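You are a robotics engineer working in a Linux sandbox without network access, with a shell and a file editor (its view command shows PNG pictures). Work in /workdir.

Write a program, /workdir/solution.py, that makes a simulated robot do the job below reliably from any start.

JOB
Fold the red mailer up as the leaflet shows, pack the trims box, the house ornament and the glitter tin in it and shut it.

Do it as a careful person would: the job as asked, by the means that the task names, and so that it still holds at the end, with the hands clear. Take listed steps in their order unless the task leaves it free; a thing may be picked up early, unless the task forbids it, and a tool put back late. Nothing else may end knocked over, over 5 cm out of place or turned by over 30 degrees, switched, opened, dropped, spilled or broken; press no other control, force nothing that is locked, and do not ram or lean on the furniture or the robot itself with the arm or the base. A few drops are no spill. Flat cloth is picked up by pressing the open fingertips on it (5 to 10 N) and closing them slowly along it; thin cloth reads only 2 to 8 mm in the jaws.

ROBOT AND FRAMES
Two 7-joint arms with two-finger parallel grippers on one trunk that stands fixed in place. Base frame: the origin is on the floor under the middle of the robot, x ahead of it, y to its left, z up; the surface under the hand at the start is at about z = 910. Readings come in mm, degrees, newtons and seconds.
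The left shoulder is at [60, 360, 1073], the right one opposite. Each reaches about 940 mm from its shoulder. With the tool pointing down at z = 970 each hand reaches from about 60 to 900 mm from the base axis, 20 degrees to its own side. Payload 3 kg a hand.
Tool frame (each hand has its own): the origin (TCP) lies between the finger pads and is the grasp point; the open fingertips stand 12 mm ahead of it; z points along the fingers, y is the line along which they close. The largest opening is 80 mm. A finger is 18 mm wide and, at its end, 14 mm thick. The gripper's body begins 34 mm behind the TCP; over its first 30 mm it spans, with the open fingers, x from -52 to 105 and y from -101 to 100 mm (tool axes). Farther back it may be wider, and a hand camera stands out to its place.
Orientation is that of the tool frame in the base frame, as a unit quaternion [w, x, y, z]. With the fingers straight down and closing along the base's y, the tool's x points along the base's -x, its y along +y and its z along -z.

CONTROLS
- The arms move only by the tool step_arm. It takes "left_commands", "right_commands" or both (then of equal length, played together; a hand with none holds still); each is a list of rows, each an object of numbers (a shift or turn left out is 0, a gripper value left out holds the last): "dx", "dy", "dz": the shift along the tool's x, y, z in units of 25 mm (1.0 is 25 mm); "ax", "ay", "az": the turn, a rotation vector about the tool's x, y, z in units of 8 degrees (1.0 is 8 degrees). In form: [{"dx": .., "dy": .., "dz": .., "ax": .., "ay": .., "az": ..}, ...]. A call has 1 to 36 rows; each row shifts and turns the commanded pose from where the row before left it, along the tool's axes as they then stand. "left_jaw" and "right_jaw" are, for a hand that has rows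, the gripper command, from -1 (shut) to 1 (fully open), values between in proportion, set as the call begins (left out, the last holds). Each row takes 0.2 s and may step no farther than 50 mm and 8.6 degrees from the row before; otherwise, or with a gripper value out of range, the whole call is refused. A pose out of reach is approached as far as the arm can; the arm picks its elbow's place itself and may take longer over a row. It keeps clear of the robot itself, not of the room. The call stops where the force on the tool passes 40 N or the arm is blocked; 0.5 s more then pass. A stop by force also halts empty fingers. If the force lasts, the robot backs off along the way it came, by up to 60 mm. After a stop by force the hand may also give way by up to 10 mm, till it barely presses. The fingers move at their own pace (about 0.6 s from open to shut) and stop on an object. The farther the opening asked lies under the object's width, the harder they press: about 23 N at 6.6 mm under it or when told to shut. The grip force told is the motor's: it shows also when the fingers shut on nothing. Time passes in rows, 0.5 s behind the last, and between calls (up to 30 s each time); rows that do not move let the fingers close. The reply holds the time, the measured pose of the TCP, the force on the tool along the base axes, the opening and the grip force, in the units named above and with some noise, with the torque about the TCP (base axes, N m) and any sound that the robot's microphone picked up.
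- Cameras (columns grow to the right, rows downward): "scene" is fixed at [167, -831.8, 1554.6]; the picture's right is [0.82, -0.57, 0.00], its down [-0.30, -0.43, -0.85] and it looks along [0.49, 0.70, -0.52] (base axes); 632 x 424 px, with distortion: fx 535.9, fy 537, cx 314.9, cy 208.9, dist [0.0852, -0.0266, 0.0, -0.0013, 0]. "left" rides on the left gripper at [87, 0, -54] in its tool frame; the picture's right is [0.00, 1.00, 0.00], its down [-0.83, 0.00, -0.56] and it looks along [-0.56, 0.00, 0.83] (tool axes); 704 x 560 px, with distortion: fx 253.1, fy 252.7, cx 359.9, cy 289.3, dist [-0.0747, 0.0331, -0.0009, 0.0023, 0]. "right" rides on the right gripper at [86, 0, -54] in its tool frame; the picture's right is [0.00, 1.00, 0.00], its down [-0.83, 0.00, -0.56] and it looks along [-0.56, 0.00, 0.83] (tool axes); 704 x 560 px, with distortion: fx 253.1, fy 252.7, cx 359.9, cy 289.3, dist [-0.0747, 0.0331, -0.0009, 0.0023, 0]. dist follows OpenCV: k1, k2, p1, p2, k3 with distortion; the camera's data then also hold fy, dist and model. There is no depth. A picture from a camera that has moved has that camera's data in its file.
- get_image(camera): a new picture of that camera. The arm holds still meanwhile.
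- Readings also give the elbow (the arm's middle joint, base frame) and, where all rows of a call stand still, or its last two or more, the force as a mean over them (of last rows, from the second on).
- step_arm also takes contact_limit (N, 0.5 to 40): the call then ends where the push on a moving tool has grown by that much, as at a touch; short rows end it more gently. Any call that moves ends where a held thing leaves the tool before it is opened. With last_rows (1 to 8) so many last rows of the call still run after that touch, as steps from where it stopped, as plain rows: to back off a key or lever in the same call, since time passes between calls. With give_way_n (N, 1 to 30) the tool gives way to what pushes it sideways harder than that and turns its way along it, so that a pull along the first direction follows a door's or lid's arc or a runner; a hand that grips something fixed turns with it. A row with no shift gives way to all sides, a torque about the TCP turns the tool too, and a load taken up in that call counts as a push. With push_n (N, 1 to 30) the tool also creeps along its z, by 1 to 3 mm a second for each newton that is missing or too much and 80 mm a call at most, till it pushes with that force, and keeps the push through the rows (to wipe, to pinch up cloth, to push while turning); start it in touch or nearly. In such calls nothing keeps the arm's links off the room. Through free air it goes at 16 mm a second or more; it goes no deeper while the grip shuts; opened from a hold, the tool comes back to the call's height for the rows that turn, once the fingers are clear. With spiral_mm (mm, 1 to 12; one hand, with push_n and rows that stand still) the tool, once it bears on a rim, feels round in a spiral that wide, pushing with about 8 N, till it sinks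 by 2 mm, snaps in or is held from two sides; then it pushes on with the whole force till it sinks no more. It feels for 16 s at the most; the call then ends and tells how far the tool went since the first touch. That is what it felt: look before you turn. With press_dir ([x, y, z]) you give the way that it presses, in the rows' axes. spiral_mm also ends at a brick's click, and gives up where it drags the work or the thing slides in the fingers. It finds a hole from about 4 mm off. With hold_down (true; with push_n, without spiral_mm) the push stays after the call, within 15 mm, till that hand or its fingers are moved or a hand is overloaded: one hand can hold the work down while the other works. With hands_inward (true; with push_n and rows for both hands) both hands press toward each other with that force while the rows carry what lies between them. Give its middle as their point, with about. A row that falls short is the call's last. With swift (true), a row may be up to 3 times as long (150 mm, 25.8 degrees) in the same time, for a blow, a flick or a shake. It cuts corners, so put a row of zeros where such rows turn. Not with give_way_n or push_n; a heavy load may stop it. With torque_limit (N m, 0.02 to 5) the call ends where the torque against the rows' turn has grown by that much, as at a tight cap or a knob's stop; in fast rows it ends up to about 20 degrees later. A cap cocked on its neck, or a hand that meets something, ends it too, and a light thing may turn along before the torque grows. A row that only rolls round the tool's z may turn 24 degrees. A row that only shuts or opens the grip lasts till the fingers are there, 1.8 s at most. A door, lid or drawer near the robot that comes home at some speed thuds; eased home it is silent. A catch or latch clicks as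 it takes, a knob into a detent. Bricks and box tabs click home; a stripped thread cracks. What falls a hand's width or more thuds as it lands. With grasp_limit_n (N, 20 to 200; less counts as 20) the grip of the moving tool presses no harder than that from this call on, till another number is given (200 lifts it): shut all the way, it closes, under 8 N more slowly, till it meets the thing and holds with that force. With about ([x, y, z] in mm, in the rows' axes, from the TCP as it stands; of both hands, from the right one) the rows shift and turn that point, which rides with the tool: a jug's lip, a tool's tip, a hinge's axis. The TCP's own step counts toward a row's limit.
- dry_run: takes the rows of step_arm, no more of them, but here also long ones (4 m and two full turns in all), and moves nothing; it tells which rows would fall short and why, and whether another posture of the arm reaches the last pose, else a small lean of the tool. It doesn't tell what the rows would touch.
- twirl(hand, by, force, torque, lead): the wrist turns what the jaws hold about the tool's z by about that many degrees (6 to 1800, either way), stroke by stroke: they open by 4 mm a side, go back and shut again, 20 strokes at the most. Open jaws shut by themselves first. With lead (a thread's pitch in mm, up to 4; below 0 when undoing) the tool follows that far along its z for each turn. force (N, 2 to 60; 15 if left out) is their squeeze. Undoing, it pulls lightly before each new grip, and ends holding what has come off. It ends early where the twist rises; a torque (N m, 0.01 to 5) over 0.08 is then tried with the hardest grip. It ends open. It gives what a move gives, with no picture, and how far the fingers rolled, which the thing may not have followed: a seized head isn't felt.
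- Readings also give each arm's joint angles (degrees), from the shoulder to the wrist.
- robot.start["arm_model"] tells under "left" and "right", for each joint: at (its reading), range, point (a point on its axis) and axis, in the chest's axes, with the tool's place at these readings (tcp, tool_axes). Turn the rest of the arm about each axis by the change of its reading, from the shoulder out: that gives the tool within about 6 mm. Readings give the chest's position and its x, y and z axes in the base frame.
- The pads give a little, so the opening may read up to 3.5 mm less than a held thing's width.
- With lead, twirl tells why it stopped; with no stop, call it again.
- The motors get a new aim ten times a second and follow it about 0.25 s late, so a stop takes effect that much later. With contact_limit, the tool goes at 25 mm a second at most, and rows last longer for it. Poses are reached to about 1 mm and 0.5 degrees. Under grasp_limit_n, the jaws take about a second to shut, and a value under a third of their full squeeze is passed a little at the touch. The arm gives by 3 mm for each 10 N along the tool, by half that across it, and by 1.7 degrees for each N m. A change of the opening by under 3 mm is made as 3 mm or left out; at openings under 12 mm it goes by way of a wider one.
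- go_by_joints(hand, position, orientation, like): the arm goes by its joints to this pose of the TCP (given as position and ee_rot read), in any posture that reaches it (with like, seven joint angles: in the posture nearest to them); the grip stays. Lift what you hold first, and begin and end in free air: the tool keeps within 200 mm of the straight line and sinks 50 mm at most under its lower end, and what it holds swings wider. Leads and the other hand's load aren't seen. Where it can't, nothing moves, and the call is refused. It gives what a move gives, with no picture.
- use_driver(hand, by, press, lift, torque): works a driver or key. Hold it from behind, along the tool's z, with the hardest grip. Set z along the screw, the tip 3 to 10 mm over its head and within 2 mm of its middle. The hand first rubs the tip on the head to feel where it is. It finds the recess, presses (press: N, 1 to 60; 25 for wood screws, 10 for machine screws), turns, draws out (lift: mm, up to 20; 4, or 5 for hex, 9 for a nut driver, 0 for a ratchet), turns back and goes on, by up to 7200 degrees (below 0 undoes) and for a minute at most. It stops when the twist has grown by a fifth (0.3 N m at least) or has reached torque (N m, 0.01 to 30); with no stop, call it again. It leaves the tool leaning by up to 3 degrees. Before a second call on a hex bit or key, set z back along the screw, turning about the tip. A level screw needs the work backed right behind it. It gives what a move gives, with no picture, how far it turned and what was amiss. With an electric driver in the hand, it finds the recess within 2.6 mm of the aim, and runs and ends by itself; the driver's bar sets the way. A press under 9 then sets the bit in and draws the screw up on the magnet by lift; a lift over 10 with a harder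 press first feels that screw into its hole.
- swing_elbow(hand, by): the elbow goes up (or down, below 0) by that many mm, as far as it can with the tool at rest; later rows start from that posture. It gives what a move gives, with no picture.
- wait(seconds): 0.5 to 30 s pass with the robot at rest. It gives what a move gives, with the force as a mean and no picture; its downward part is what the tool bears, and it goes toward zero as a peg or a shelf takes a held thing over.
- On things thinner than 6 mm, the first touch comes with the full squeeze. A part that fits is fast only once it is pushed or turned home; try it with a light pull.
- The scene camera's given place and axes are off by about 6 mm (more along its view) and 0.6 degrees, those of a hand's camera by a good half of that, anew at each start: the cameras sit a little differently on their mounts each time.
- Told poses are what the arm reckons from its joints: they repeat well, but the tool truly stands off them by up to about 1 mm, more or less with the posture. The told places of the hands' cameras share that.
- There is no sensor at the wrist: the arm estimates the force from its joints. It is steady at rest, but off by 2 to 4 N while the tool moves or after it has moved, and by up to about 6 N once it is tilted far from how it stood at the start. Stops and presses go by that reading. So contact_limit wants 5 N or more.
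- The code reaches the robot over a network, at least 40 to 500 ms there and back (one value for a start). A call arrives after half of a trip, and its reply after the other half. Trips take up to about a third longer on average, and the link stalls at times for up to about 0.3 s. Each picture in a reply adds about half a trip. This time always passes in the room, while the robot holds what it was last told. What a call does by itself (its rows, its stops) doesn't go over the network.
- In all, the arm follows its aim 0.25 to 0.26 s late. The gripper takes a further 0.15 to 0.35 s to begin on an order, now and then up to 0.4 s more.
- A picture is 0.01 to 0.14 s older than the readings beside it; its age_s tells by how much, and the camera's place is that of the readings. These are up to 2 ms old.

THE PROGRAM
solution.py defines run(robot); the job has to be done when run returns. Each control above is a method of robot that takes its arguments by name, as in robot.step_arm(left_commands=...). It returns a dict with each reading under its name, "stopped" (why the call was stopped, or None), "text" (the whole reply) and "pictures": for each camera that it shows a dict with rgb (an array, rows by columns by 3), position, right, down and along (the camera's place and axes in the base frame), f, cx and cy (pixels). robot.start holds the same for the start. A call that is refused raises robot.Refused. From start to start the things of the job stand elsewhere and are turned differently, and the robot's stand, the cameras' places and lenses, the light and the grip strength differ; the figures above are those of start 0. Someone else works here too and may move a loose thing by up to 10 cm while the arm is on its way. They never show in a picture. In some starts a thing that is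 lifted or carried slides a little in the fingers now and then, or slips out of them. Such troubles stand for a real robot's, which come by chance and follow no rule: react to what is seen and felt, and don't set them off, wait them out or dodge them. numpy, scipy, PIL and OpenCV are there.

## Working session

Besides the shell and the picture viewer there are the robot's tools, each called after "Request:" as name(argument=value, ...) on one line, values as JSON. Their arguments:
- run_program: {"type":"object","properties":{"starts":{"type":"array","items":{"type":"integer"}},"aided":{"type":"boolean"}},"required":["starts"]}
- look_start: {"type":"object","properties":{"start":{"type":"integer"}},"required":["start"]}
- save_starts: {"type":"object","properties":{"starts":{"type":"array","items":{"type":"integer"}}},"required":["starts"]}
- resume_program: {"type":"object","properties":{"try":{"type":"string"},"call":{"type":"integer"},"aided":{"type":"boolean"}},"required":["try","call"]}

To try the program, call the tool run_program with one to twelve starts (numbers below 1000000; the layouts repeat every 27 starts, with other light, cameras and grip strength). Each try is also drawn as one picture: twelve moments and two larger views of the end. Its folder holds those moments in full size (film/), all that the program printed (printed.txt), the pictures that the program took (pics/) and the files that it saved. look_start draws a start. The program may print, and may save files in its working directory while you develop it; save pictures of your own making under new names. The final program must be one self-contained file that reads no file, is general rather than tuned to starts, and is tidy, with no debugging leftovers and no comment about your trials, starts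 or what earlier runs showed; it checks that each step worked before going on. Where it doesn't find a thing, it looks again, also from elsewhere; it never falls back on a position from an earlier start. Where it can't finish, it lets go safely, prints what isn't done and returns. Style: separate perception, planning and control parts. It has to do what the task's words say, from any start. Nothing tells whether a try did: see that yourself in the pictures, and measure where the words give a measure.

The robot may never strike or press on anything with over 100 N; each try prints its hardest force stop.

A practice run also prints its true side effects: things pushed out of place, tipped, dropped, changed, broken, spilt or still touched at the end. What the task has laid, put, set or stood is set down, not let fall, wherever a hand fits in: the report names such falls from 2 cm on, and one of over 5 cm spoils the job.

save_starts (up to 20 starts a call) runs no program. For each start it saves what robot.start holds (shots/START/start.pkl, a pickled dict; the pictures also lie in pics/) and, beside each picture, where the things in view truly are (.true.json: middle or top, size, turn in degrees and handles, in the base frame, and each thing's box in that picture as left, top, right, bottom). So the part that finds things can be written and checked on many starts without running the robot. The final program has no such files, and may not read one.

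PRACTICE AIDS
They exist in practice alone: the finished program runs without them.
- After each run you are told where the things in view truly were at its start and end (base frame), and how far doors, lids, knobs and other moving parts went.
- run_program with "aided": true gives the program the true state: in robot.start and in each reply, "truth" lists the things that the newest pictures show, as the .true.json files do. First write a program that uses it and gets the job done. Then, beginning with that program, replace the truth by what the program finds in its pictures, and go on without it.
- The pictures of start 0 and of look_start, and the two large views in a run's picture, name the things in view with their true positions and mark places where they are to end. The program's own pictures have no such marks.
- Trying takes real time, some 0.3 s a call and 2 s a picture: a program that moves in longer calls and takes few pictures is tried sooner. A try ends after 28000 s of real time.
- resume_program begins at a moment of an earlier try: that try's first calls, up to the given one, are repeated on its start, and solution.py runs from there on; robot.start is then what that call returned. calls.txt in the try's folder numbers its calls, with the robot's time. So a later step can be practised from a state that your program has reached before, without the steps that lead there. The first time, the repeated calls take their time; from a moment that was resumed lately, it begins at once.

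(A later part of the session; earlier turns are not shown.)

Request:
run_program(starts=[27,3,7,10,16,21,23,24], aided=true)

```text
start 27: the program ran to its end; ended at 640 s after 387 calls; force stops 0; side effects: none; picture: runs/105_start27/film.png
truly, at the start (base frame, mm): red mailer middle [593.0, 109.0, 911.0], turned -66.0 degrees; trims box middle [669.0, -227.0, 919.0], turned 82.0 degrees; red mailer inside top [596.0, 111.0, 913.0], turned -66.0 degrees; house ornament middle [480.0, -78.0, 919.0], turned -33.0 degrees; glitter tin middle [473.0, -224.0, 919.0], turned 100.0 degrees; snowy tree middle [568.0, -360.0, 957.0], turned -90.0 degrees; blue window gable middle [481.0, -429.0, 975.0], turned -135.0 degrees; red door gable middle [452.0, -400.0, 975.0], turned -135.0 degrees; snowy tree middle [515.0, -307.0, 957.0], turned -90.0 degrees; window wall middle [422.0, -370.0, 949.0], turned -135.0 degrees; window wall middle [392.0, -340.0, 949.0], turned -135.0 degrees; wall holder middle [437.0, -385.0, 919.0], turned -135.0 degrees; red mailer left front ear middle [466.0, 183.0, 911.0], turned to -0.0 degrees (shut 90.0, open 0.0); red mailer front wall middle [512.0, 74.0, 911.0], turned to 0.0 degrees (shut 90.0, open 0.0); red mailer left outer wall middle [539.0, 230.0, 911.0], turned to -0.0 degrees (shut 90.0, open 0.0); leaflet middle [886.0, -391.0, 1043.0], turned -92.0 degrees
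truly, at the end (base frame, mm): red mailer middle [514.0, 68.0, 911.0], turned -92.0 degrees; trims box middle [669.0, -227.0, 919.0], turned 82.0 degrees; red mailer inside top [518.0, 68.0, 913.0], turned -92.0 degrees; house ornament middle [687.0, 400.0, 919.0], turned -91.0 degrees; glitter tin middle [473.0, -224.0, 919.0], turned 100.0 degrees; red mailer left inner wall middle [519.0, 275.0, 912.0], turned to 0.4 degrees (shut 90.0, open 0.0); red mailer left wall top middle [518.0, 238.0, 912.0], turned to 0.3 degrees (shut 90.0, open 0.0); red mailer left lid wing middle [570.0, 179.0, 1032.0], turned to -0.9 degrees (shut 90.0, open 0.0); red mailer left outer wall middle [517.0, 201.0, 912.0], turned to 0.2 degrees (shut 90.0, open 0.0); red mailer left front ear middle [484.0, 173.0, 945.0], turned to 67.2 degrees (shut 90.0, open 0.0); red mailer left back ear middle [547.0, 167.0, 944.0], turned to 78.4 degrees (shut 90.0, open 0.0); dishwasher tablet middle [570.0, 410.0, 917.0], turned -66.0 degrees; red mailer right lid wing middle [564.0, -45.0, 1032.0], turned to -1.1 degrees (shut 90.0, open 0.0); red mailer right wall top middle [511.0, -27.0, 980.0], turned to 89.3 degrees (shut 90.0, open 0.0); red mailer lid middle [567.0, 67.0, 1032.0], turned to 1.0 degrees (shut 90.0, open 0.0); red mailer back wall middle [568.0, 67.0, 946.0], turned to 89.9 degrees (shut 90.0, open 0.0)
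truly, parts that move: red mailer left front ear turns from 90 (shut) to 0 (open) degrees: -0 at the start, -27.9 to 124.2 on the way, 67.2 at the end; red mailer front wall turns from 90 (shut) to 0 (open) degrees: 0 at the start, 0 to 147.3 on the way, 88.3 at the end; red mailer left outer wall turns from 90 (shut) to 0 (open) degrees: -0 at the start, -0 to 5.5 on the way, 0.2 at the end; red mailer right outer wall turns from 90 (shut) to 0 (open) degrees: -0 at the start, -2.3 to 90.4 on the way, 89.6 at the end; red mailer left back ear turns from 90 (shut) to 0 (open) degrees: 0 at the start, -27.5 to 133.1 on the way, 78.4 at the end; red mailer right wall top turns from 90 (shut) to 0 (open) degrees: 0 at the start, -0.7 to 98.8 on the way, 89.3 at the end; red mailer right front ear turns from 90 (shut) to 0 (open) degrees: -0 at the start, -27.9 to 128.3 on the way, 89.5 at the end; red mailer right inner wall turns from 90 (shut) to 0 (open) degrees: 0 at the start, 0 to 112.5 on the way, 90.1 at the end
Trying to roll the left wall in: a move of the left hand is out of reach.
Trying to roll the left wall in: a move of the left hand is out of reach.
Trying to roll the left wall in: a move of the left hand is out of reach.
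Trying to roll the left wall in: a move of the left hand is out of reach.
Trying to roll the left wall in: a move of the left hand is out of reach.

start 3: the program ran to its end; ended at 767 s after 477 calls; force stops 0; side effects: none; picture: runs/105_start3/film.png
truly, at the start (base frame, mm): red mailer middle [544.0, 33.0, 911.0], turned -87.0 degrees; trims box middle [801.0, -124.0, 919.0], turned 152.0 degrees; red mailer inside top [548.0, 33.0, 913.0], turned -87.0 degrees; house ornament middle [611.0, -285.0, 919.0], turned -99.0 degrees; glitter tin middle [794.0, -245.0, 919.0], turned 31.0 degrees; snowy tree middle [565.0, -357.0, 957.0], turned -90.0 degrees; red door gable middle [502.0, -450.0, 975.0], turned -135.0 degrees; snowy tree middle [618.0, -410.0, 957.0], turned -90.0 degrees; blue window gable middle [531.0, -480.0, 975.0], turned -135.0 degrees; window wall middle [472.0, -420.0, 949.0], turned -135.0 degrees; window wall middle [442.0, -390.0, 949.0], turned -135.0 degrees; wall holder middle [487.0, -435.0, 919.0], turned -135.0 degrees; red mailer left wall top middle [536.0, 202.0, 911.0], turned to 0.0 degrees (shut 90.0, open 0.0); red mailer left outer wall middle [538.0, 165.0, 911.0], turned to -0.0 degrees (shut 90.0, open 0.0); red mailer left inner wall middle [534.0, 239.0, 911.0], turned to 0.0 degrees (shut 90.0, open 0.0); red mailer left front ear middle [452.0, 147.0, 911.0], turned to -0.0 degrees (shut 90.0, open 0.0)
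truly, at the end (base frame, mm): red mailer middle [634.0, 105.0, 986.0], turned -92.0 degrees; trims box middle [812.0, -99.0, 919.0], turned 138.0 degrees; red mailer inside top [634.0, 105.0, 982.0], turned -92.0 degrees; house ornament middle [611.0, -285.0, 919.0], turned -99.0 degrees; glitter tin middle [794.0, -245.0, 919.0], turned 31.0 degrees; red mailer right outer wall middle [663.0, 6.0, 974.0], turned to 89.6 degrees (shut 90.0, open 0.0); red mailer right inner wall middle [663.0, 13.0, 974.0], turned to 84.5 degrees (shut 90.0, open 0.0); red mailer left outer wall middle [669.0, 203.0, 974.0], turned to 89.6 degrees (shut 90.0, open 0.0); red mailer left inner wall middle [669.0, 196.0, 974.0], turned to 90.6 degrees (shut 90.0, open 0.0); red mailer front wall middle [685.0, 104.0, 1025.0], turned to 89.4 degrees (shut 90.0, open 0.0); dishwasher tablet middle [620.0, 360.0, 917.0], turned -66.0 degrees; dishwasher tablet middle [635.0, 420.0, 917.0], turned -78.0 degrees; dishwasher program dial middle [453.0, 315.0, 797.0], turned to 0.0 degrees (shut 0.0, open 240.0); dishwasher start button middle [462.0, 32.0, 791.0], slid to -0.0 (shut 0.0, open 2.0); red mailer right lid wing middle [727.0, -10.0, 912.0], turned to 2.3 degrees (shut 90.0, open 0.0); red mailer left lid wing middle [734.0, 214.0, 912.0], turned to 0.2 degrees (shut 90.0, open 0.0)
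truly, parts that move: red mailer left wall top turns from 90 (shut) to 0 (open) degrees: 0 at the start, 0 to 98.8 on the way, 88.8 at the end; red mailer left outer wall turns from 90 (shut) to 0 (open) degrees: -0 at the start, -0.6 to 90.3 on the way, 89.6 at the end; red mailer left inner wall turns from 90 (shut) to 0 (open) degrees: 0 at the start, 0 to 109.9 on the way, 90.6 at the end; red mailer left front ear turns from 90 (shut) to 0 (open) degrees: -0 at the start, -31.8 to 126 on the way, 89.5 at the end; red mailer right outer wall turns from 90 (shut) to 0 (open) degrees: -0 at the start, -0.1 to 90.4 on the way, 89.6 at the end; red mailer right wall top turns from 90 (shut) to 0 (open) degrees: 0 at the start, -0.6 to 98.9 on the way, 94.9 at the end; red mailer left back ear turns from 90 (shut) to 0 (open) degrees: 0 at the start, -24.1 to 133.4 on the way, 89.5 at the end; red mailer right back ear turns from 90 (shut) to 0 (open) degrees: 0 at the start, -24.1 to 135.7 on the way, 89.5 at the end
Trying to pack the trims box: stopped in row 4 (right hand): the arm was blocked (forearm on something outside).
Trying to pack the trims box: the mailer isn't seen as it should be.
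Trying to pack the trims box: the mailer isn't seen as it should be.
Trying to pack the trims box: the mailer isn't seen as it should be.
Trying to pack the trims box: the mailer isn't seen as it should be.

start 7: the program ran to its end; ended at 979 s after 652 calls; force stops 0; side effects: none; picture: runs/105_start7/film.png
truly, at the start (base frame, mm): red mailer middle [662.0, 98.0, 911.0], turned -70.0 degrees; trims box middle [624.0, -204.0, 919.0], turned -88.0 degrees; red mailer inside top [666.0, 100.0, 913.0], turned -70.0 degrees; house ornament middle [511.0, -281.0, 919.0], turned 54.0 degrees; glitter tin middle [800.0, -138.0, 919.0], turned -178.0 degrees; red mailer left wall top middle [605.0, 258.0, 911.0], turned to 0.0 degrees (shut 90.0, open 0.0); red mailer left outer wall middle [617.0, 223.0, 911.0], turned to -0.0 degrees (shut 90.0, open 0.0); red mailer left inner wall middle [592.0, 293.0, 911.0], turned to 0.0 degrees (shut 90.0, open 0.0); red mailer left back ear middle [703.0, 240.0, 911.0], turned to 0.0 degrees (shut 90.0, open 0.0); dishwasher tablet middle [620.0, 360.0, 917.0], turned -66.0 degrees; red mailer left front ear middle [540.0, 181.0, 911.0], turned to -0.0 degrees (shut 90.0, open 0.0); snowy tree middle [565.0, -357.0, 957.0], turned -90.0 degrees; dishwasher tablet middle [635.0, 420.0, 917.0], turned -78.0 degrees; window wall middle [442.0, -390.0, 949.0], turned -135.0 degrees; window wall middle [472.0, -420.0, 949.0], turned -135.0 degrees; red mailer left lid wing middle [788.0, 263.0, 911.0], turned to 0.0 degrees (shut 90.0, open 0.0)
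truly, at the end (base frame, mm): red mailer right wall top middle [559.0, 4.0, 980.0], turned to 89.4 degrees (shut 90.0, open 0.0); red mailer left wall top middle [560.0, 194.0, 980.0], turned to 89.5 degrees (shut 90.0, open 0.0); red mailer right front ear middle [529.0, 4.0, 944.0], turned to 89.5 degrees (shut 90.0, open 0.0); red mailer left front ear middle [529.0, 194.0, 944.0], turned to 89.5 degrees (shut 90.0, open 0.0); red mailer right lid wing middle [561.0, 12.0, 953.0], turned to 91.3 degrees (shut 90.0, open 0.0); red mailer left lid wing middle [561.0, 185.0, 953.0], turned to 91.1 degrees (shut 90.0, open 0.0); red mailer right outer wall middle [559.0, 0.0, 946.0], turned to 89.6 degrees (shut 90.0, open 0.0); red mailer right inner wall middle [559.0, 7.0, 946.0], turned to 90.0 degrees (shut 90.0, open 0.0); red mailer left outer wall middle [560.0, 197.0, 946.0], turned to 89.6 degrees (shut 90.0, open 0.0); red mailer left inner wall middle [560.0, 190.0, 946.0], turned to 89.9 degrees (shut 90.0, open 0.0); red mailer lid middle [560.0, 99.0, 978.0], turned to 90.9 degrees (shut 90.0, open 0.0); red mailer front wall middle [505.0, 99.0, 945.0], turned to 89.2 degrees (shut 90.0, open 0.0); red mailer tuck flap middle [508.0, 99.0, 945.0], turned to 88.7 degrees (shut 90.0, open 0.0); dishwasher tablet middle [620.0, 360.0, 917.0], turned -66.0 degrees; dishwasher tablet middle [635.0, 420.0, 917.0], turned -78.0 degrees; dishwasher program dial middle [453.0, 315.0, 797.0], turned to 0.0 degrees (shut 0.0, open 240.0)
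truly, parts that move: red mailer left wall top turns from 90 (shut) to 0 (open) degrees: 0 at the start, 0 to 99.1 on the way, 89.5 at the end; red mailer left outer wall turns from 90 (shut) to 0 (open) degrees: -0 at the start, -0 to 90.4 on the way, 89.6 at the end; red mailer left inner wall turns from 90 (shut) to 0 (open) degrees: 0 at the start, 0 to 105.9 on the way, 89.9 at the end; red mailer left back ear turns from 90 (shut) to 0 (open) degrees: 0 at the start, -24.1 to 132.1 on the way, 89.5 at the end; red mailer left front ear turns from 90 (shut) to 0 (open) degrees: -0 at the start, -28.4 to 123.3 on the way, 89.5 at the end; red mailer left lid wing turns from 90 (shut) to 0 (open) degrees: 0 at the start, -1.1 to 172 on the way, 91.1 at the end; red mailer right front ear turns from 90 (shut) to 0 (open) degrees: -0 at the start, -28.4 to 128 on the way, 89.5 at the end; red mailer right outer wall turns from 90 (shut) to 0 (open) degrees: -0 at the start, -1.1 to 90.4 on the way, 89.6 at the end
Trying to lay the blank out: the thing left the fingers.

start 10: the program ran to its end; ended at 895 s after 573 calls; force stops 0; side effects: none; picture: runs/105_start10/film.png
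truly, at the start (base frame, mm): red mailer middle [644.0, 163.0, 911.0], turned -100.0 degrees; trims box middle [775.0, -152.0, 919.0], turned -19.0 degrees; red mailer inside top [648.0, 162.0, 913.0], turned -100.0 degrees; house ornament middle [576.0, -144.0, 919.0], turned -101.0 degrees; glitter tin middle [680.0, -134.0, 919.0], turned -9.0 degrees; window wall middle [492.0, -290.0, 949.0], turned -135.0 degrees; window wall middle [522.0, -320.0, 949.0], turned -135.0 degrees; red door gable middle [552.0, -350.0, 975.0], turned -135.0 degrees; blue window gable middle [581.0, -380.0, 975.0], turned -135.0 degrees; wall holder middle [537.0, -335.0, 919.0], turned -135.0 degrees; snowy tree middle [615.0, -257.0, 957.0], turned -90.0 degrees; snowy tree middle [668.0, -310.0, 957.0], turned -90.0 degrees; red mailer left front ear middle [579.0, 295.0, 911.0], turned to -0.0 degrees (shut 90.0, open 0.0); red mailer left outer wall middle [666.0, 294.0, 911.0], turned to -0.0 degrees (shut 90.0, open 0.0); red mailer right inner wall middle [609.0, -41.0, 911.0], turned to 0.0 degrees (shut 90.0, open 0.0); red mailer left wall top middle [673.0, 331.0, 911.0], turned to 0.0 degrees (shut 90.0, open 0.0)
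truly, at the end (base frame, mm): red mailer middle [579.0, 199.0, 911.0], turned -90.0 degrees; trims box middle [740.0, -255.0, 919.0], turned -23.0 degrees; red mailer inside top [583.0, 199.0, 913.0], turned -90.0 degrees; house ornament middle [576.0, -144.0, 919.0], turned -101.0 degrees; glitter tin middle [684.0, -80.0, 919.0], turned 59.0 degrees; red mailer left lid wing middle [635.0, 311.0, 1032.0], turned to -0.6 degrees (shut 90.0, open 0.0); snowy tree middle [668.0, -310.0, 957.0], turned -90.0 degrees; snowy tree middle [615.0, -257.0, 957.0], turned -90.0 degrees; red mailer left wall top middle [579.0, 294.0, 980.0], turned to 88.8 degrees (shut 90.0, open 0.0); red mailer left front ear middle [548.0, 294.0, 944.0], turned to 89.5 degrees (shut 90.0, open 0.0); red mailer tuck flap middle [634.0, 199.0, 1115.0], turned to 1.3 degrees (shut 90.0, open 0.0); leaflet middle [970.0, -265.0, 1043.0], turned -83.0 degrees; red mailer left outer wall middle [579.0, 298.0, 946.0], turned to 89.6 degrees (shut 90.0, open 0.0); blue window gable middle [581.0, -380.0, 975.0], turned -135.0 degrees; red door gable middle [552.0, -350.0, 975.0], turned -135.0 degrees; red mailer lid middle [635.0, 199.0, 1032.0], turned to 0.5 degrees (shut 90.0, open 0.0)
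truly, parts that move: red mailer left front ear turns from 90 (shut) to 0 (open) degrees: -0 at the start, -32.9 to 123.4 on the way, 89.5 at the end; red mailer left outer wall turns from 90 (shut) to 0 (open) degrees: -0 at the start, -0 to 90.4 on the way, 89.6 at the end; red mailer right inner wall turns from 90 (shut) to 0 (open) degrees: 0 at the start, 0 to 110.6 on the way, 90.2 at the end; red mailer left wall top turns from 90 (shut) to 0 (open) degrees: 0 at the start, 0 to 99.1 on the way, 88.8 at the end; red mailer right wall top turns from 90 (shut) to 0 (open) degrees: 0 at the start, -0.6 to 98.9 on the way, 89.2 at the end; red mailer right outer wall turns from 90 (shut) to 0 (open) degrees: -0 at the start, -2.2 to 90.4 on the way, 89.6 at the end; red mailer left inner wall turns from 90 (shut) to 0 (open) degrees: 0 at the start, 0 to 109 on the way, 90.6 at the end; red mailer right back ear turns from 90 (shut) to 0 (open) degrees: 0 at the start, -29.1 to 133.5 on the way, 89.5 at the end
Trying to pack the trims box: there is no room to take the trims box.
Trying to pack the trims box: there is no room to take the trims box.
Trying to pack the trims box: there is no room to take the trims box.
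Trying to pack the trims box: there is no room to take the trims box.
Trying to pack the trims box: there is no room to take the trims box.

start 16: the program ran to its end; ended at 939 s after 602 calls; force stops 0; side effects: none; picture: runs/105_start16/film.png
truly, at the start (base frame, mm): red mailer middle [607.0, 12.0, 911.0], turned -52.0 degrees; trims box middle [613.0, -273.0, 919.0], turned 170.0 degrees; red mailer inside top [610.0, 15.0, 913.0], turned -52.0 degrees; house ornament middle [515.0, -197.0, 919.0], turned 136.0 degrees; glitter tin middle [749.0, -239.0, 919.0], turned 114.0 degrees; snowy tree middle [515.0, -407.0, 957.0], turned -90.0 degrees; window wall middle [392.0, -440.0, 949.0], turned -135.0 degrees; red mailer left outer wall middle [526.0, 117.0, 911.0], turned to -0.0 degrees (shut 90.0, open 0.0); red mailer left back ear middle [603.0, 159.0, 911.0], turned to 0.0 degrees (shut 90.0, open 0.0); red mailer left wall top middle [503.0, 147.0, 911.0], turned to 0.0 degrees (shut 90.0, open 0.0); window wall middle [422.0, -470.0, 949.0], turned -135.0 degrees; red door gable middle [452.0, -500.0, 975.0], turned -135.0 degrees; red mailer left inner wall middle [481.0, 176.0, 911.0], turned to 0.0 degrees (shut 90.0, open 0.0); snowy tree middle [568.0, -460.0, 957.0], turned -90.0 degrees; red mailer left front ear middle [466.0, 53.0, 911.0], turned to -0.0 degrees (shut 90.0, open 0.0); red mailer left lid wing middle [676.0, 208.0, 911.0], turned to 0.0 degrees (shut 90.0, open 0.0)
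truly, at the end (base frame, mm): red mailer right wall top middle [516.0, -41.0, 979.0], turned to 93.6 degrees (shut 90.0, open 0.0); red mailer left wall top middle [517.0, 150.0, 979.0], turned to 93.2 degrees (shut 90.0, open 0.0); red mailer right front ear middle [486.0, -41.0, 944.0], turned to 89.5 degrees (shut 90.0, open 0.0); red mailer left front ear middle [487.0, 150.0, 944.0], turned to 89.5 degrees (shut 90.0, open 0.0); red mailer right lid wing middle [518.0, -33.0, 952.0], turned to 89.1 degrees (shut 90.0, open 0.0); red mailer left lid wing middle [518.0, 140.0, 952.0], turned to 92.2 degrees (shut 90.0, open 0.0); red mailer right outer wall middle [516.0, -44.0, 946.0], turned to 89.6 degrees (shut 90.0, open 0.0); red mailer left outer wall middle [517.0, 153.0, 946.0], turned to 89.6 degrees (shut 90.0, open 0.0); red mailer right inner wall middle [516.0, -37.0, 946.0], turned to 85.8 degrees (shut 90.0, open 0.0); red mailer left inner wall middle [517.0, 146.0, 946.0], turned to 86.1 degrees (shut 90.0, open 0.0); red mailer lid middle [517.0, 54.0, 978.0], turned to 91.1 degrees (shut 90.0, open 0.0); red mailer front wall middle [462.0, 55.0, 945.0], turned to 89.2 degrees (shut 90.0, open 0.0); red mailer tuck flap middle [465.0, 55.0, 945.0], turned to 88.6 degrees (shut 90.0, open 0.0); dishwasher tablet middle [571.0, 310.0, 917.0], turned -65.0 degrees; dishwasher tablet middle [585.0, 370.0, 917.0], turned -78.0 degrees; dishwasher program dial middle [403.0, 265.0, 797.0], turned to 0.0 degrees (shut 0.0, open 240.0)
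truly, parts that move: red mailer left outer wall turns from 90 (shut) to 0 (open) degrees: -0 at the start, -0 to 90.4 on the way, 89.6 at the end; red mailer left back ear turns from 90 (shut) to 0 (open) degrees: 0 at the start, -25.9 to 133.5 on the way, 89.5 at the end; red mailer left wall top turns from 90 (shut) to 0 (open) degrees: 0 at the start, -0.1 to 99.3 on the way, 93.2 at the end; red mailer left inner wall turns from 90 (shut) to 0 (open) degrees: 0 at the start, 0 to 109.7 on the way, 86.1 at the end; red mailer left front ear turns from 90 (shut) to 0 (open) degrees: -0 at the start, -27.6 to 126.1 on the way, 89.5 at the end; red mailer left lid wing turns from 90 (shut) to 0 (open) degrees: 0 at the start, -0.3 to 172 on the way, 92.2 at the end; red mailer right front ear turns from 90 (shut) to 0 (open) degrees: -0 at the start, -27.6 to 125.6 on the way, 89.5 at the end; red mailer right outer wall turns from 90 (shut) to 0 (open) degrees: -0 at the start, -1.6 to 90.4 on the way, 89.6 at the end

start 21: the program ran to its end; ended at 961 s after 624 calls; force stops 0; side effects: none; picture: runs/105_start21/film.png
truly, at the start (base frame, mm): red mailer middle [642.0, 96.0, 911.0], turned -112.0 degrees; trims box middle [776.0, -183.0, 919.0], turned -64.0 degrees; red mailer inside top [646.0, 95.0, 913.0], turned -112.0 degrees; house ornament middle [574.0, -223.0, 919.0], turned -178.0 degrees; glitter tin middle [656.0, -157.0, 919.0], turned 144.0 degrees; window wall middle [492.0, -340.0, 949.0], turned -135.0 degrees; snowy tree middle [615.0, -307.0, 957.0], turned -90.0 degrees; red door gable middle [552.0, -400.0, 975.0], turned -135.0 degrees; window wall middle [522.0, -370.0, 949.0], turned -135.0 degrees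; red mailer front wall middle [561.0, 129.0, 911.0], turned to 0.0 degrees (shut 90.0, open 0.0); blue window gable middle [581.0, -430.0, 975.0], turned -135.0 degrees; red mailer right front ear middle [518.0, 18.0, 911.0], turned to -0.0 degrees (shut 90.0, open 0.0); snowy tree middle [668.0, -360.0, 957.0], turned -90.0 degrees; red mailer right inner wall middle [566.0, -96.0, 911.0], turned to 0.0 degrees (shut 90.0, open 0.0); wall holder middle [537.0, -385.0, 919.0], turned -135.0 degrees; red mailer left front ear middle [606.0, 239.0, 911.0], turned to -0.0 degrees (shut 90.0, open 0.0)
truly, at the end (base frame, mm): red mailer right wall top middle [573.0, 4.0, 980.0], turned to 87.6 degrees (shut 90.0, open 0.0); red mailer left wall top middle [569.0, 194.0, 980.0], turned to 89.6 degrees (shut 90.0, open 0.0); red mailer right front ear middle [542.0, 4.0, 944.0], turned to 89.5 degrees (shut 90.0, open 0.0); red mailer left lid wing middle [571.0, 186.0, 952.0], turned to 91.3 degrees (shut 90.0, open 0.0); red mailer right lid wing middle [574.0, 13.0, 952.0], turned to 91.2 degrees (shut 90.0, open 0.0); red mailer left outer wall middle [569.0, 198.0, 946.0], turned to 89.6 degrees (shut 90.0, open 0.0); red mailer right outer wall middle [573.0, 1.0, 946.0], turned to 89.6 degrees (shut 90.0, open 0.0); red mailer right inner wall middle [573.0, 8.0, 946.0], turned to 91.8 degrees (shut 90.0, open 0.0); red mailer left inner wall middle [569.0, 191.0, 946.0], turned to 89.8 degrees (shut 90.0, open 0.0); red mailer lid middle [571.0, 99.0, 977.0], turned to 91.4 degrees (shut 90.0, open 0.0); red mailer front wall middle [517.0, 98.0, 945.0], turned to 89.3 degrees (shut 90.0, open 0.0); red mailer tuck flap middle [520.0, 98.0, 944.0], turned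 to 88.2 degrees (shut 90.0, open 0.0); window wall middle [492.0, -340.0, 949.0], turned -135.0 degrees; dishwasher tablet middle [670.0, 410.0, 917.0], turned -66.0 degrees; snowy tree middle [615.0, -307.0, 957.0], turned -90.0 degrees; dishwasher program dial middle [503.0, 365.0, 797.0], turned to 0.0 degrees (shut 0.0, open 240.0)
truly, parts that move: red mailer front wall turns from 90 (shut) to 0 (open) degrees: 0 at the start, 0 to 146.7 on the way, 89.3 at the end; red mailer right front ear turns from 90 (shut) to 0 (open) degrees: -0 at the start, -27.1 to 128.5 on the way, 89.5 at the end; red mailer right inner wall turns from 90 (shut) to 0 (open) degrees: 0 at the start, 0 to 110.6 on the way, 91.8 at the end; red mailer left front ear turns from 90 (shut) to 0 (open) degrees: -0 at the start, -27.1 to 123.6 on the way, 89.5 at the end; red mailer right wall top turns from 90 (shut) to 0 (open) degrees: 0 at the start, -0.3 to 98 on the way, 87.6 at the end; red mailer right outer wall turns from 90 (shut) to 0 (open) degrees: -0 at the start, -1.1 to 90.4 on the way, 89.6 at the end; red mailer right back ear turns from 90 (shut) to 0 (open) degrees: 0 at the start, -25.9 to 134.6 on the way, 89.5 at the end; red mailer left outer wall turns from 90 (shut) to 0 (open) degrees: -0 at the start, -0 to 90.3 on the way, 89.6 at the end

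start 23: the program ran to its end; ended at 1117 s after 714 calls; force stops 0; side effects: none; picture: runs/105_start23/film.png
truly, at the start (base frame, mm): red mailer middle [628.0, 181.0, 911.0], turned -97.0 degrees; trims box middle [765.0, -148.0, 919.0], turned 122.0 degrees; red mailer inside top [632.0, 181.0, 913.0], turned -97.0 degrees; house ornament middle [514.0, -57.0, 919.0], turned -169.0 degrees; glitter tin middle [560.0, -164.0, 919.0], turned 8.0 degrees; snowy tree middle [618.0, -310.0, 957.0], turned -90.0 degrees; snowy tree middle [565.0, -257.0, 957.0], turned -90.0 degrees; blue window gable middle [531.0, -379.0, 975.0], turned -135.0 degrees; red door gable middle [502.0, -350.0, 975.0], turned -135.0 degrees; window wall middle [472.0, -320.0, 949.0], turned -135.0 degrees; window wall middle [442.0, -290.0, 949.0], turned -135.0 degrees; red mailer front wall middle [541.0, 193.0, 911.0], turned to 0.0 degrees (shut 90.0, open 0.0); red mailer left front ear middle [557.0, 310.0, 911.0], turned to -0.0 degrees (shut 90.0, open 0.0); wall holder middle [487.0, -335.0, 919.0], turned -135.0 degrees; red mailer left outer wall middle [645.0, 313.0, 911.0], turned to -0.0 degrees (shut 90.0, open 0.0); red mailer left wall top middle [650.0, 350.0, 911.0], turned to 0.0 degrees (shut 90.0, open 0.0)
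truly, at the end (base frame, mm): red mailer left wall top middle [563.0, 195.0, 980.0], turned to 89.6 degrees (shut 90.0, open 0.0); red mailer right wall top middle [563.0, 5.0, 980.0], turned to 88.5 degrees (shut 90.0, open 0.0); red mailer left front ear middle [532.0, 195.0, 944.0], turned to 89.5 degrees (shut 90.0, open 0.0); red mailer left lid wing middle [564.0, 186.0, 953.0], turned to 91.5 degrees (shut 90.0, open 0.0); red mailer right lid wing middle [564.0, 13.0, 953.0], turned to 90.8 degrees (shut 90.0, open 0.0); red mailer left outer wall middle [563.0, 199.0, 946.0], turned to 89.6 degrees (shut 90.0, open 0.0); red mailer right outer wall middle [563.0, 2.0, 946.0], turned to 89.6 degrees (shut 90.0, open 0.0); red mailer right inner wall middle [563.0, 9.0, 946.0], turned to 90.9 degrees (shut 90.0, open 0.0); red mailer left inner wall middle [563.0, 192.0, 946.0], turned to 89.7 degrees (shut 90.0, open 0.0); red mailer lid middle [563.0, 100.0, 978.0], turned to 90.7 degrees (shut 90.0, open 0.0); red mailer front wall middle [509.0, 100.0, 945.0], turned to 89.2 degrees (shut 90.0, open 0.0); red mailer tuck flap middle [512.0, 100.0, 946.0], turned to 89.0 degrees (shut 90.0, open 0.0); window wall middle [442.0, -290.0, 949.0], turned -135.0 degrees; red mailer back wall middle [616.0, 100.0, 946.0], turned to 91.1 degrees (shut 90.0, open 0.0); snowy tree middle [565.0, -257.0, 957.0], turned -90.0 degrees; window wall middle [472.0, -320.0, 949.0], turned -135.0 degrees
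truly, parts that move: red mailer front wall turns from 90 (shut) to 0 (open) degrees: 0 at the start, 0 to 147.6 on the way, 89.2 at the end; red mailer left front ear turns from 90 (shut) to 0 (open) degrees: -0 at the start, -28.5 to 124.1 on the way, 89.5 at the end; red mailer left outer wall turns from 90 (shut) to 0 (open) degrees: -0 at the start, -0.1 to 90.3 on the way, 89.6 at the end; red mailer left wall top turns from 90 (shut) to 0 (open) degrees: 0 at the start, 0 to 98.4 on the way, 89.6 at the end; red mailer right wall top turns from 90 (shut) to 0 (open) degrees: 0 at the start, -0.4 to 98.6 on the way, 88.5 at the end; red mailer right outer wall turns from 90 (shut) to 0 (open) degrees: -0 at the start, -0.7 to 90.4 on the way, 89.6 at the end; red mailer right inner wall turns from 90 (shut) to 0 (open) degrees: 0 at the start, 0 to 113.8 on the way, 90.9 at the end; red mailer left inner wall turns from 90 (shut) to 0 (open) degrees: 0 at the start, 0 to 107 on the way, 89.7 at the end
Trying to pack the house ornament: the thing left the fingers.

start 24: the program ran to its end; ended at 1182 s after 723 calls; force stops 1, the hardest at 40 N; side effects: none; picture: runs/105_start24/film.png
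truly, at the start (base frame, mm): red mailer middle [682.0, 165.0, 911.0], turned 37.0 degrees; trims box middle [817.0, -158.0, 919.0], turned 36.0 degrees; red mailer inside top [679.0, 169.0, 913.0], turned 37.0 degrees; house ornament middle [577.0, -154.0, 919.0], turned 165.0 degrees; glitter tin middle [672.0, -57.0, 919.0], turned 79.0 degrees; window wall middle [492.0, -290.0, 949.0], turned -135.0 degrees; window wall middle [522.0, -320.0, 949.0], turned -135.0 degrees; red mailer left lid wing middle [488.0, 238.0, 911.0], turned to 0.0 degrees (shut 90.0, open 0.0); red mailer lid middle [578.0, 305.0, 911.0], turned to -0.0 degrees (shut 90.0, open 0.0); red door gable middle [552.0, -350.0, 975.0], turned -135.0 degrees; red mailer tuck flap middle [528.0, 372.0, 911.0], turned to -0.0 degrees (shut 90.0, open 0.0); red mailer left back ear middle [535.0, 164.0, 911.0], turned to 0.0 degrees (shut 90.0, open 0.0); red mailer back wall middle [629.0, 236.0, 911.0], turned to -0.0 degrees (shut 90.0, open 0.0); blue window gable middle [581.0, -380.0, 975.0], turned -135.0 degrees; snowy tree middle [615.0, -257.0, 957.0], turned -90.0 degrees; wall holder middle [537.0, -335.0, 919.0], turned -135.0 degrees
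truly, at the end (base frame, mm): red mailer right wall top middle [573.0, 4.0, 980.0], turned to 88.4 degrees (shut 90.0, open 0.0); red mailer left wall top middle [572.0, 195.0, 980.0], turned to 90.0 degrees (shut 90.0, open 0.0); red mailer right front ear middle [543.0, 4.0, 944.0], turned to 89.5 degrees (shut 90.0, open 0.0); red mailer right lid wing middle [574.0, 13.0, 952.0], turned to 91.4 degrees (shut 90.0, open 0.0); red mailer right outer wall middle [573.0, 1.0, 946.0], turned to 89.6 degrees (shut 90.0, open 0.0); red mailer left lid wing middle [573.0, 186.0, 952.0], turned to 92.3 degrees (shut 90.0, open 0.0); red mailer right inner wall middle [573.0, 8.0, 946.0], turned to 90.9 degrees (shut 90.0, open 0.0); red mailer left outer wall middle [572.0, 198.0, 946.0], turned to 89.6 degrees (shut 90.0, open 0.0); red mailer left inner wall middle [572.0, 191.0, 946.0], turned to 89.4 degrees (shut 90.0, open 0.0); red mailer lid middle [573.0, 100.0, 977.0], turned to 91.1 degrees (shut 90.0, open 0.0); red mailer front wall middle [518.0, 99.0, 945.0], turned to 89.3 degrees (shut 90.0, open 0.0); window wall middle [492.0, -290.0, 949.0], turned -135.0 degrees; snowy tree middle [615.0, -257.0, 957.0], turned -90.0 degrees; window wall middle [522.0, -320.0, 949.0], turned -135.0 degrees; red door gable middle [552.0, -350.0, 975.0], turned -135.0 degrees; wall holder middle [537.0, -335.0, 919.0], turned -135.0 degrees
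truly, parts that move: red mailer left lid wing turns from 90 (shut) to 0 (open) degrees: 0 at the start, -0.5 to 172 on the way, 92.3 at the end; red mailer lid turns from 90 (shut) to 0 (open) degrees: -0 at the start, -6.8 to 91.1 on the way, 91.1 at the end; red mailer tuck flap turns from 90 (shut) to 0 (open) degrees: -0 at the start, -0 to 110.9 on the way, 88.5 at the end; red mailer left back ear turns from 90 (shut) to 0 (open) degrees: 0 at the start, -22.5 to 135.2 on the way, 89.5 at the end; red mailer back wall turns from 90 (shut) to 0 (open) degrees: -0 at the start, -0.7 to 146.7 on the way, 91.1 at the end; red mailer left front ear turns from 90 (shut) to 0 (open) degrees: -0 at the start, -27.1 to 125.6 on the way, 89.5 at the end; red mailer right lid wing turns from 90 (shut) to 0 (open) degrees: 0 at the start, -1 to 170.7 on the way, 91.4 at the end; red mailer left outer wall turns from 90 (shut) to 0 (open) degrees: -0 at the start, -0.7 to 90.3 on the way, 89.6 at the end
Trying to roll the right wall in: stopped in row 3 (right hand): the force on the tool passed its limit at 40 N (the readings are from after the stop).
```

```bash
cd /workdir
grep -a -m1 -B9 "TROUBLE" runs/105_start27/log.txt | cut -c1-330; echo; grep -a -m1 -B12 "TROUBLE" runs/105_start3/log.txt | cut -c1-200; echo;  grep -a -m1 -B6 "TROUBLE" runs/105_start24/log.txt | cut -c1-200; echo; grep -a -E "== |MOVED|push_free:.*[89]" runs/105_start10/log.txt | cut -c1-150 | head -40
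```

```text
  .#357 t=599 hold_front>approach:1566 r p[ 456   12 1016] F[ 1 -1  2] w35.6 g0 lfe=67 | [ 54   2 -11 125  -2  51 -44]
 #358 check hold_front>check_place:1596 0.83 [-0.7  0.6 -0.4]
  .#360 t=602 roll_second_side>hold_front:1611 r p[457  11 946] F[ 0 -1  2] w35.6 g0 lfe=67 | [ 53   8 -10 129   0  41 -45]
  .#361 t=604 hold_front>shut_on_card:1603 r p[457  11 946] F[ 0 -1  2] w2.6 g33 lfe=67 | [ 53   8 -10 129   0  42 -45]
  .#363 t=607 roll_second_side>approach:1564 l p[ 436  311 1095] F[ 0  1 -1] w80.0 g0 lfe=67 | [ -1 -49  11 170  35  24 -24]
  .#365 t=609 roll_second_side>approach:1566 l p[ 526  273 1004] F[0 2 0] w80.0 g0 lbe=68 | [ 29 -12  -8 155  66  -4 -51]
  .#367 t=611 roll_side>roll_second_side:2072 l p[541 247 958] F[ 0  0 -2] w80.0 g0 lbe=68 lfe=67 | [  38    1  -14  139  120   -4 -102]
  .#369 t=620 roll_side>roll_second_side:2073 l p[ 525  272 1003] F[-1  0 -1] w80.0 g0 lfe=67 | [ 90 -20 -64 144 103 -21 -95]
  #370 DRY roll_second_side>_in_reach:1521 left hand would fall short: row 3, 4, 5, 6 (row 3: joint 5, 6 at its end (1 is at the shoulder); short by 2.0 mm and 4.0 degrees; another posture of the arm reaches the last pose)
== TROUBLE #370 a move of the left hand is out of reach

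  .#387 t=600 pick_up>push_free:1789 r p[ 736 -145 1016] F[ 0  0 -1] w0.0 g29  | [ 56  26 -40 109   4  24  27]
  .#388 t=602 stand_by>travel:1652 l p[ 431  390 1191] F[ 0  1 -2] w29.4 g0  | [ -3 -34  -1 134  -1  81  -4]
  .#390 t=604 seek>travel:1652 r p[ 700 -110 1201] F[ 1  1 -1] w0.0 g28  | [ 51  22 -37  77  10  76  16]
  .#392 t=607 stand_by>travel:1652 l p[ 429  390 1190] F[ 2  1 -1] w29.4 g0  | [ -3 -34  -2 134  -1  80  -4]
  .#394 t=610 stand_by>travel:1652 l p[ 431  390 1190] F[ 2  0 -1] w29.4 g0  | [ -3 -34  -2 134  -1  80  -4]
  .#397 t=614 pick_up>come_over:1740 r p[ 780 -112 1019] F[ 3  1 -2] w70.6 g0  | [ 42  30 -24 101  22  17 -21]
 #398 trims box True [ 815 -103  143] err (array([0.1, 0. , 0. , 0.7]), 0) [211.1 251.1   9. ]
  .#400 MOVED red mailer [557 100 911 -88] -> [564 101 937 -88  29] since 398
  .#400 t=616 pick_up>grip:1769 r p[ 798 -109  962] F[ 0  0 -3] w70.6 g0 rlw=15 l=37 | [ 38  38 -21  96  27  13 -25]
  .#401 MOVED red mailer [564 101 937 -88] -> [594 106 965 -92  83] since 400
  .#401 t=617 pick_up>grip:1770 r p[ 810 -110  958] F[ 1 -1 -2] w70.6 g0 rlw=2 rwt=95 riw=84 l=21 | [ 37  40 -19  94  28  12 -25]
  #401 pick_up>grip:1770 stopped in row 4 (right hand): the arm was blocked (forearm on something outside); the commanded pose is now t
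== TROUBLE #401 stopped in row 4 (right hand): the arm was blocked (forearm on something outside)

  .#342 t=545 roll_first_side>lock_side:2108 r p[568  99 952] F[0 1 0] w9.4 g4 riw=110 rwt=69 tf=1 l=3 fw=85 | [ 52  28 -10 100  -2  46  45]
  .#343 t=546 lock_side>press_wall:2126 r p[568  99 951] F[-3 -2 12] w9.4 g4 riw=110 rwt=69 tf=1 l=3 fw=85 | [ 52  28 -10 100  -2  46  45]
  .#344 t=547 lock_side>press_wall:2126 r p[568  99 951] F[-6 -5 22] w9.6 g5 riw=109 rwt=70 tf=1 l=3 fw=85 | [ 52  28 -10 100  -2  46  45]
  .#345 t=548 lock_side>press_wall:2126 r p[568  99 950] F[-5 -5 28] w9.9 g6 riw=108 rwt=70 tf=1 l=3 fw=85 | [ 52  28 -10 100  -2  45  45]
  .#346 t=550 lock_side>press_wall:2126 r p[569  99 948] F[-1  1  1] w9.6 g4 tf=1 l=3 | [ 52  28 -10 100  -2  46  45]
  #346 lock_side>press_wall:2126 stopped in row 3 (right hand): the force on the tool passed its limit at 40 N (the readings are from after the heard: click, click
== TROUBLE #346 stopped in row 3 (right hand): the force on the tool passed its limit at 40 N (the readings are from after the stop)

== 0 find the mailer and the things call 0 t=0
== 1 lay the blank out call 13 t=14
  .#27 MOVED red mailer [645 164 911 -99] -> [598 200 911 -90   0] since 25
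== 2 raise the front wall call 33 t=44
== 3 raise the back wall call 75 t=113
  .#84 MOVED red mailer [598 200 912 -90] -> [572 199 912 -90   0] since 83
  .#105 MOVED red mailer [570 198 912 -90] -> [ 570  178 1007  -90   28] since 103
  .#109 MOVED red mailer [ 570  178 1007  -90] -> [564 199 938 -90  29] since 107
  .#117 MOVED red mailer [563 199 941 -90] -> [570 199 914 -89   2] since 115
  .#149 MOVED red mailer [567 202 911 -84] -> [566 188 911 -83   0] since 147
== 4 fold the left ears in call 158 t=252
== 5 fold the right ears in call 204 t=310
== 6 roll the right wall in call 251 t=372
  .#265 MOVED red mailer [565 187 912 -83] -> [563 195 976 -83  20] since 263
  .#268 MOVED red mailer [563 195 976 -83] -> [566 186 912 -82   0] since 266
== 7 roll the left wall in call 309 t=457
  .#318 MOVED red mailer [562 187 912 -83] -> [571 199 912 -90   0] since 317
  .#352 MOVED red mailer [572 199 912 -90] -> [571 189 956 -90  26] since 350
  .#355 MOVED red mailer [571 189 955 -90] -> [572 201 912 -90   0] since 353
== 8 pack the trims box call 386 t=568
  .#403 MOVED trims box [ 775 -152  919  -19] -> [805 -94 919 -17   0] since 401
  .#423 t=625 pick_up>push_free:1786 r p[ 802  -26 1011] F[ 1 -1 -2] w0.0 g34  | [  32   40   -6   79  -43   37 -106]
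  .#425 t=628 pick_up>push_free:1787 r p[833 -36 930] F[ 2  0 -2] w0.0 g34  | [  30   51   -7   72  -44   33 -104]
  .#427 MOVED trims box [806 -91 919 -17] -> [ 768 -207  919  -19    0] since 425
  .#427 t=634 pick_up>push_free:1788 r p[ 796 -160  930] F[ 1  0 -2] w0.0 g34  | [ 27  37 -14  96 -53  18 -98]
  .#429 t=636 pick_up>push_free:1789 r p[ 768 -137 1012] F[ 1 -1 -2] w0.0 g34  | [  28   26  -10  102  -50   26 -102]
  .#439 t=662 pick_up>push_free:1786 r p[ 699 -109 1037] F[-1  0  0] w0.0 g34  | [ 39  21 -14 101 -30  49 -97]
  .#441 t=663 pick_up>push_free:1786 r p[ 767 -132 1017] F[ 0 -2  0] w0.0 g34  | [  33   31  -14   89  -26   48 -104]
  .#443 t=666 pick_up>push_free:1787 r p[ 787 -148  930] F[ 1  0 -1] w0.0 g34  | [  31   40  -14   88  -27   40 -101]
  .#444 MOVED trims box [ 768 -207  919  -19] -> [ 756 -233  919  -18    0] since 443
  .#444 t=669 pick_up>push_free:1788 r p[ 765 -175  930] F[ 0 -1 -1] w0.0 g34  | [  32   35  -17   97  -28   36 -100]
  .#446 t=671 pick_up>push_free:1789 r p[ 752 -150 1017] F[-1  0 -1] w0.0 g34  | [  34   28  -15   95  -27   46 -103]
  .#456 t=694 pick_up>push_free:1786 r p[ 594  -84 1121] F[ 1  0 -1] w0.0 g34  | [ 47   2 -10 115 -48  60 -82]
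  .#458 t=697 pick_up>push_free:1786 r p[ 762 -157 1011] F[0 0 0] w0.0 g34  | [ 39  29 -21  98 -42  40 -90]
  .#460 t=700 pick_up>push_free:1787 r p[ 787 -177  929] F[ 2 -1  0] w0.0 g34  | [ 37  39 -23  94 -42  33 -88]
  .#461 MOVED trims box [ 756 -233  919  -18] -> [ 740 -255  919  -23    0] since 460
  .#461 t=702 pick_up>push_free:1788 r p[ 766 -204  930] F[ 1 -1 -1] w0.0 g34  | [ 38  35 -25 102 -45  30 -86]
  .#463 t=705 pick_up>push_free:1789 r p[ 746 -175 1011] F[ 2  0 -2] w0.0 g34  | [ 40  26 -22 103 -43  39 -90]
  .#481 MOVED glitter tin [ 680 -134  919  -10] -> [ 681 -129  950  -10    0] since 480
  .#484 MOVED glitter tin [ 681 -129  950  -10] -> [681 -77 951  59   0] since 481
```

```bash
cd /workdir && sed -n 1,182p src/p4_poses.py | grep -v '^\s*$' | grep -n -A7 -E "^def (ear_press|side_catch|side_roll|slot_pose|lid_prop)|^LOBBY|^LOOKOUTS|^SLOTS" | cut -c1-150
```

```text
4:LOOKOUTS = (placed((160, -110, 235), downward(-45, 35)), placed((130, -130, 280), downward(-75, 25)))
5:LOBBY = (240, -85, 185)                          # a place where the hand can turn freely
6-FRONT_PAD = (-HALF_FINGER, 0, TIP)               # the fingertips' edge on the side without camera
7-REAR_PAD = (HALF_FINGER, 0, TIP)                 # and the one on the camera's side
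8-def folded(*creases):
9-    """The move of the last panel in a chain of (crease, angle)."""
10-    pose = np.eye(4)
11-    for name, angle in creases:
12-        pose = pose @ crease_turn(name if name in PANELS else f"right {name}", angle)
--
52:def ear_press(wall, angle):
53-    """The back of one open finger on the outside of the "front" or "back" wall's ear."""
54-    ear = folded((wall, 87), (f"{wall} ear", angle))
55-    if wall == "back":
56-        axes = downward(-90, np.interp(angle, (100, 150), (37, 42)), -10)
57-        return placed(apply(ear, (EAR_U + 28, BACK_V + 49, 0)), axes, (-HALF_FINGER, OPEN / 2 + FINGER, TIP))
58-    return placed(apply(ear, (EAR_U + 32, FRONT_V - 45, 0)), downward(-90, -3, -15),
59-                  (HALF_FINGER, OPEN / 2 + FINGER, TIP))
--
61:def side_roll(angle):
62-    """The inner fingertip behind the side flap, whose end points that far round from the counter.
63-    Up to 90 degrees the whole flap rises; from there on its inner wall rolls in."""
64-    lean = np.interp(angle, (0, 55, 130, 180, 200), (55, 40, 40, 10, 0))
65-    axes = downward(-90, np.interp(angle, (70, 110), (0, 18)), -lean)
66-    v = np.interp(angle, (65, 100, 150, 200), (0, -18, -18, -7))
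67-    if angle <= 90:
68-        finger = (np.interp(angle, (70, 90), (0, HALF_FINGER)), ROLL_OPENING / 2 + FINGER, TIP)
--
74:def side_catch(roll, pivot, angle, gap):
75-    """The fingertip that far under the side flap of a mailer that is rolled up."""
76-    point = apply(tipped(roll, pivot) @ folded(("outer", angle)), (OUTER_U + 122, 0, -gap))
77-    return placed(point, side_roll(roll + angle), (0, ROLL_OPENING / 2 + FINGER, TIP))
78-def side_pinch(opening, z, pitch=9.0):
79-    """The rolled side wall between the fingers, the outer one on its outer face."""
80-    return placed((100.5 - opening / 2, -2.5, z), downward(-90, pitch))
81:def lid_prop(angle):
82-    """The shut fingers behind the top of the upright lid, which leans with the back wall."""
83-    return placed((35, BACK_V + CARD / 2 + 206 * cos(angle) / sin(angle), 207), downward(-90, 28), REAR_PAD)
84-def wing_press(angle):
85-    """The tip of one open finger on the outside of the wing of the upright lid."""
86-    wing = folded(("back", np.interp(angle, (60, 120), (89.5, 87.5))),
87-                  ("lid", np.interp(angle, (0, 15, 60, 110, 170), (0, 4, 2, -3, -9))), ("wing", angle))
88-    axes = downward(-90, np.interp(angle, (0, 140), (0, 40)), -18)
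--
119:SLOTS = {"trims box": -1, "house ornament": 1, "glitter tin": 0}
120:def slot_pose(name):
121-    """Where a thing is let go. The hand is wider than the box, so it leans in for the outer two,
122-    which come to stand on their inner edges."""
123-    side = SLOTS[name]
124-    if not side:
125-        return shift(0, -2, 21.3)
126-    return turn("y", -20 * side, (29 * side, 0, CARD)) @ shift(54 * side, 3, CARD + 3.5)
```

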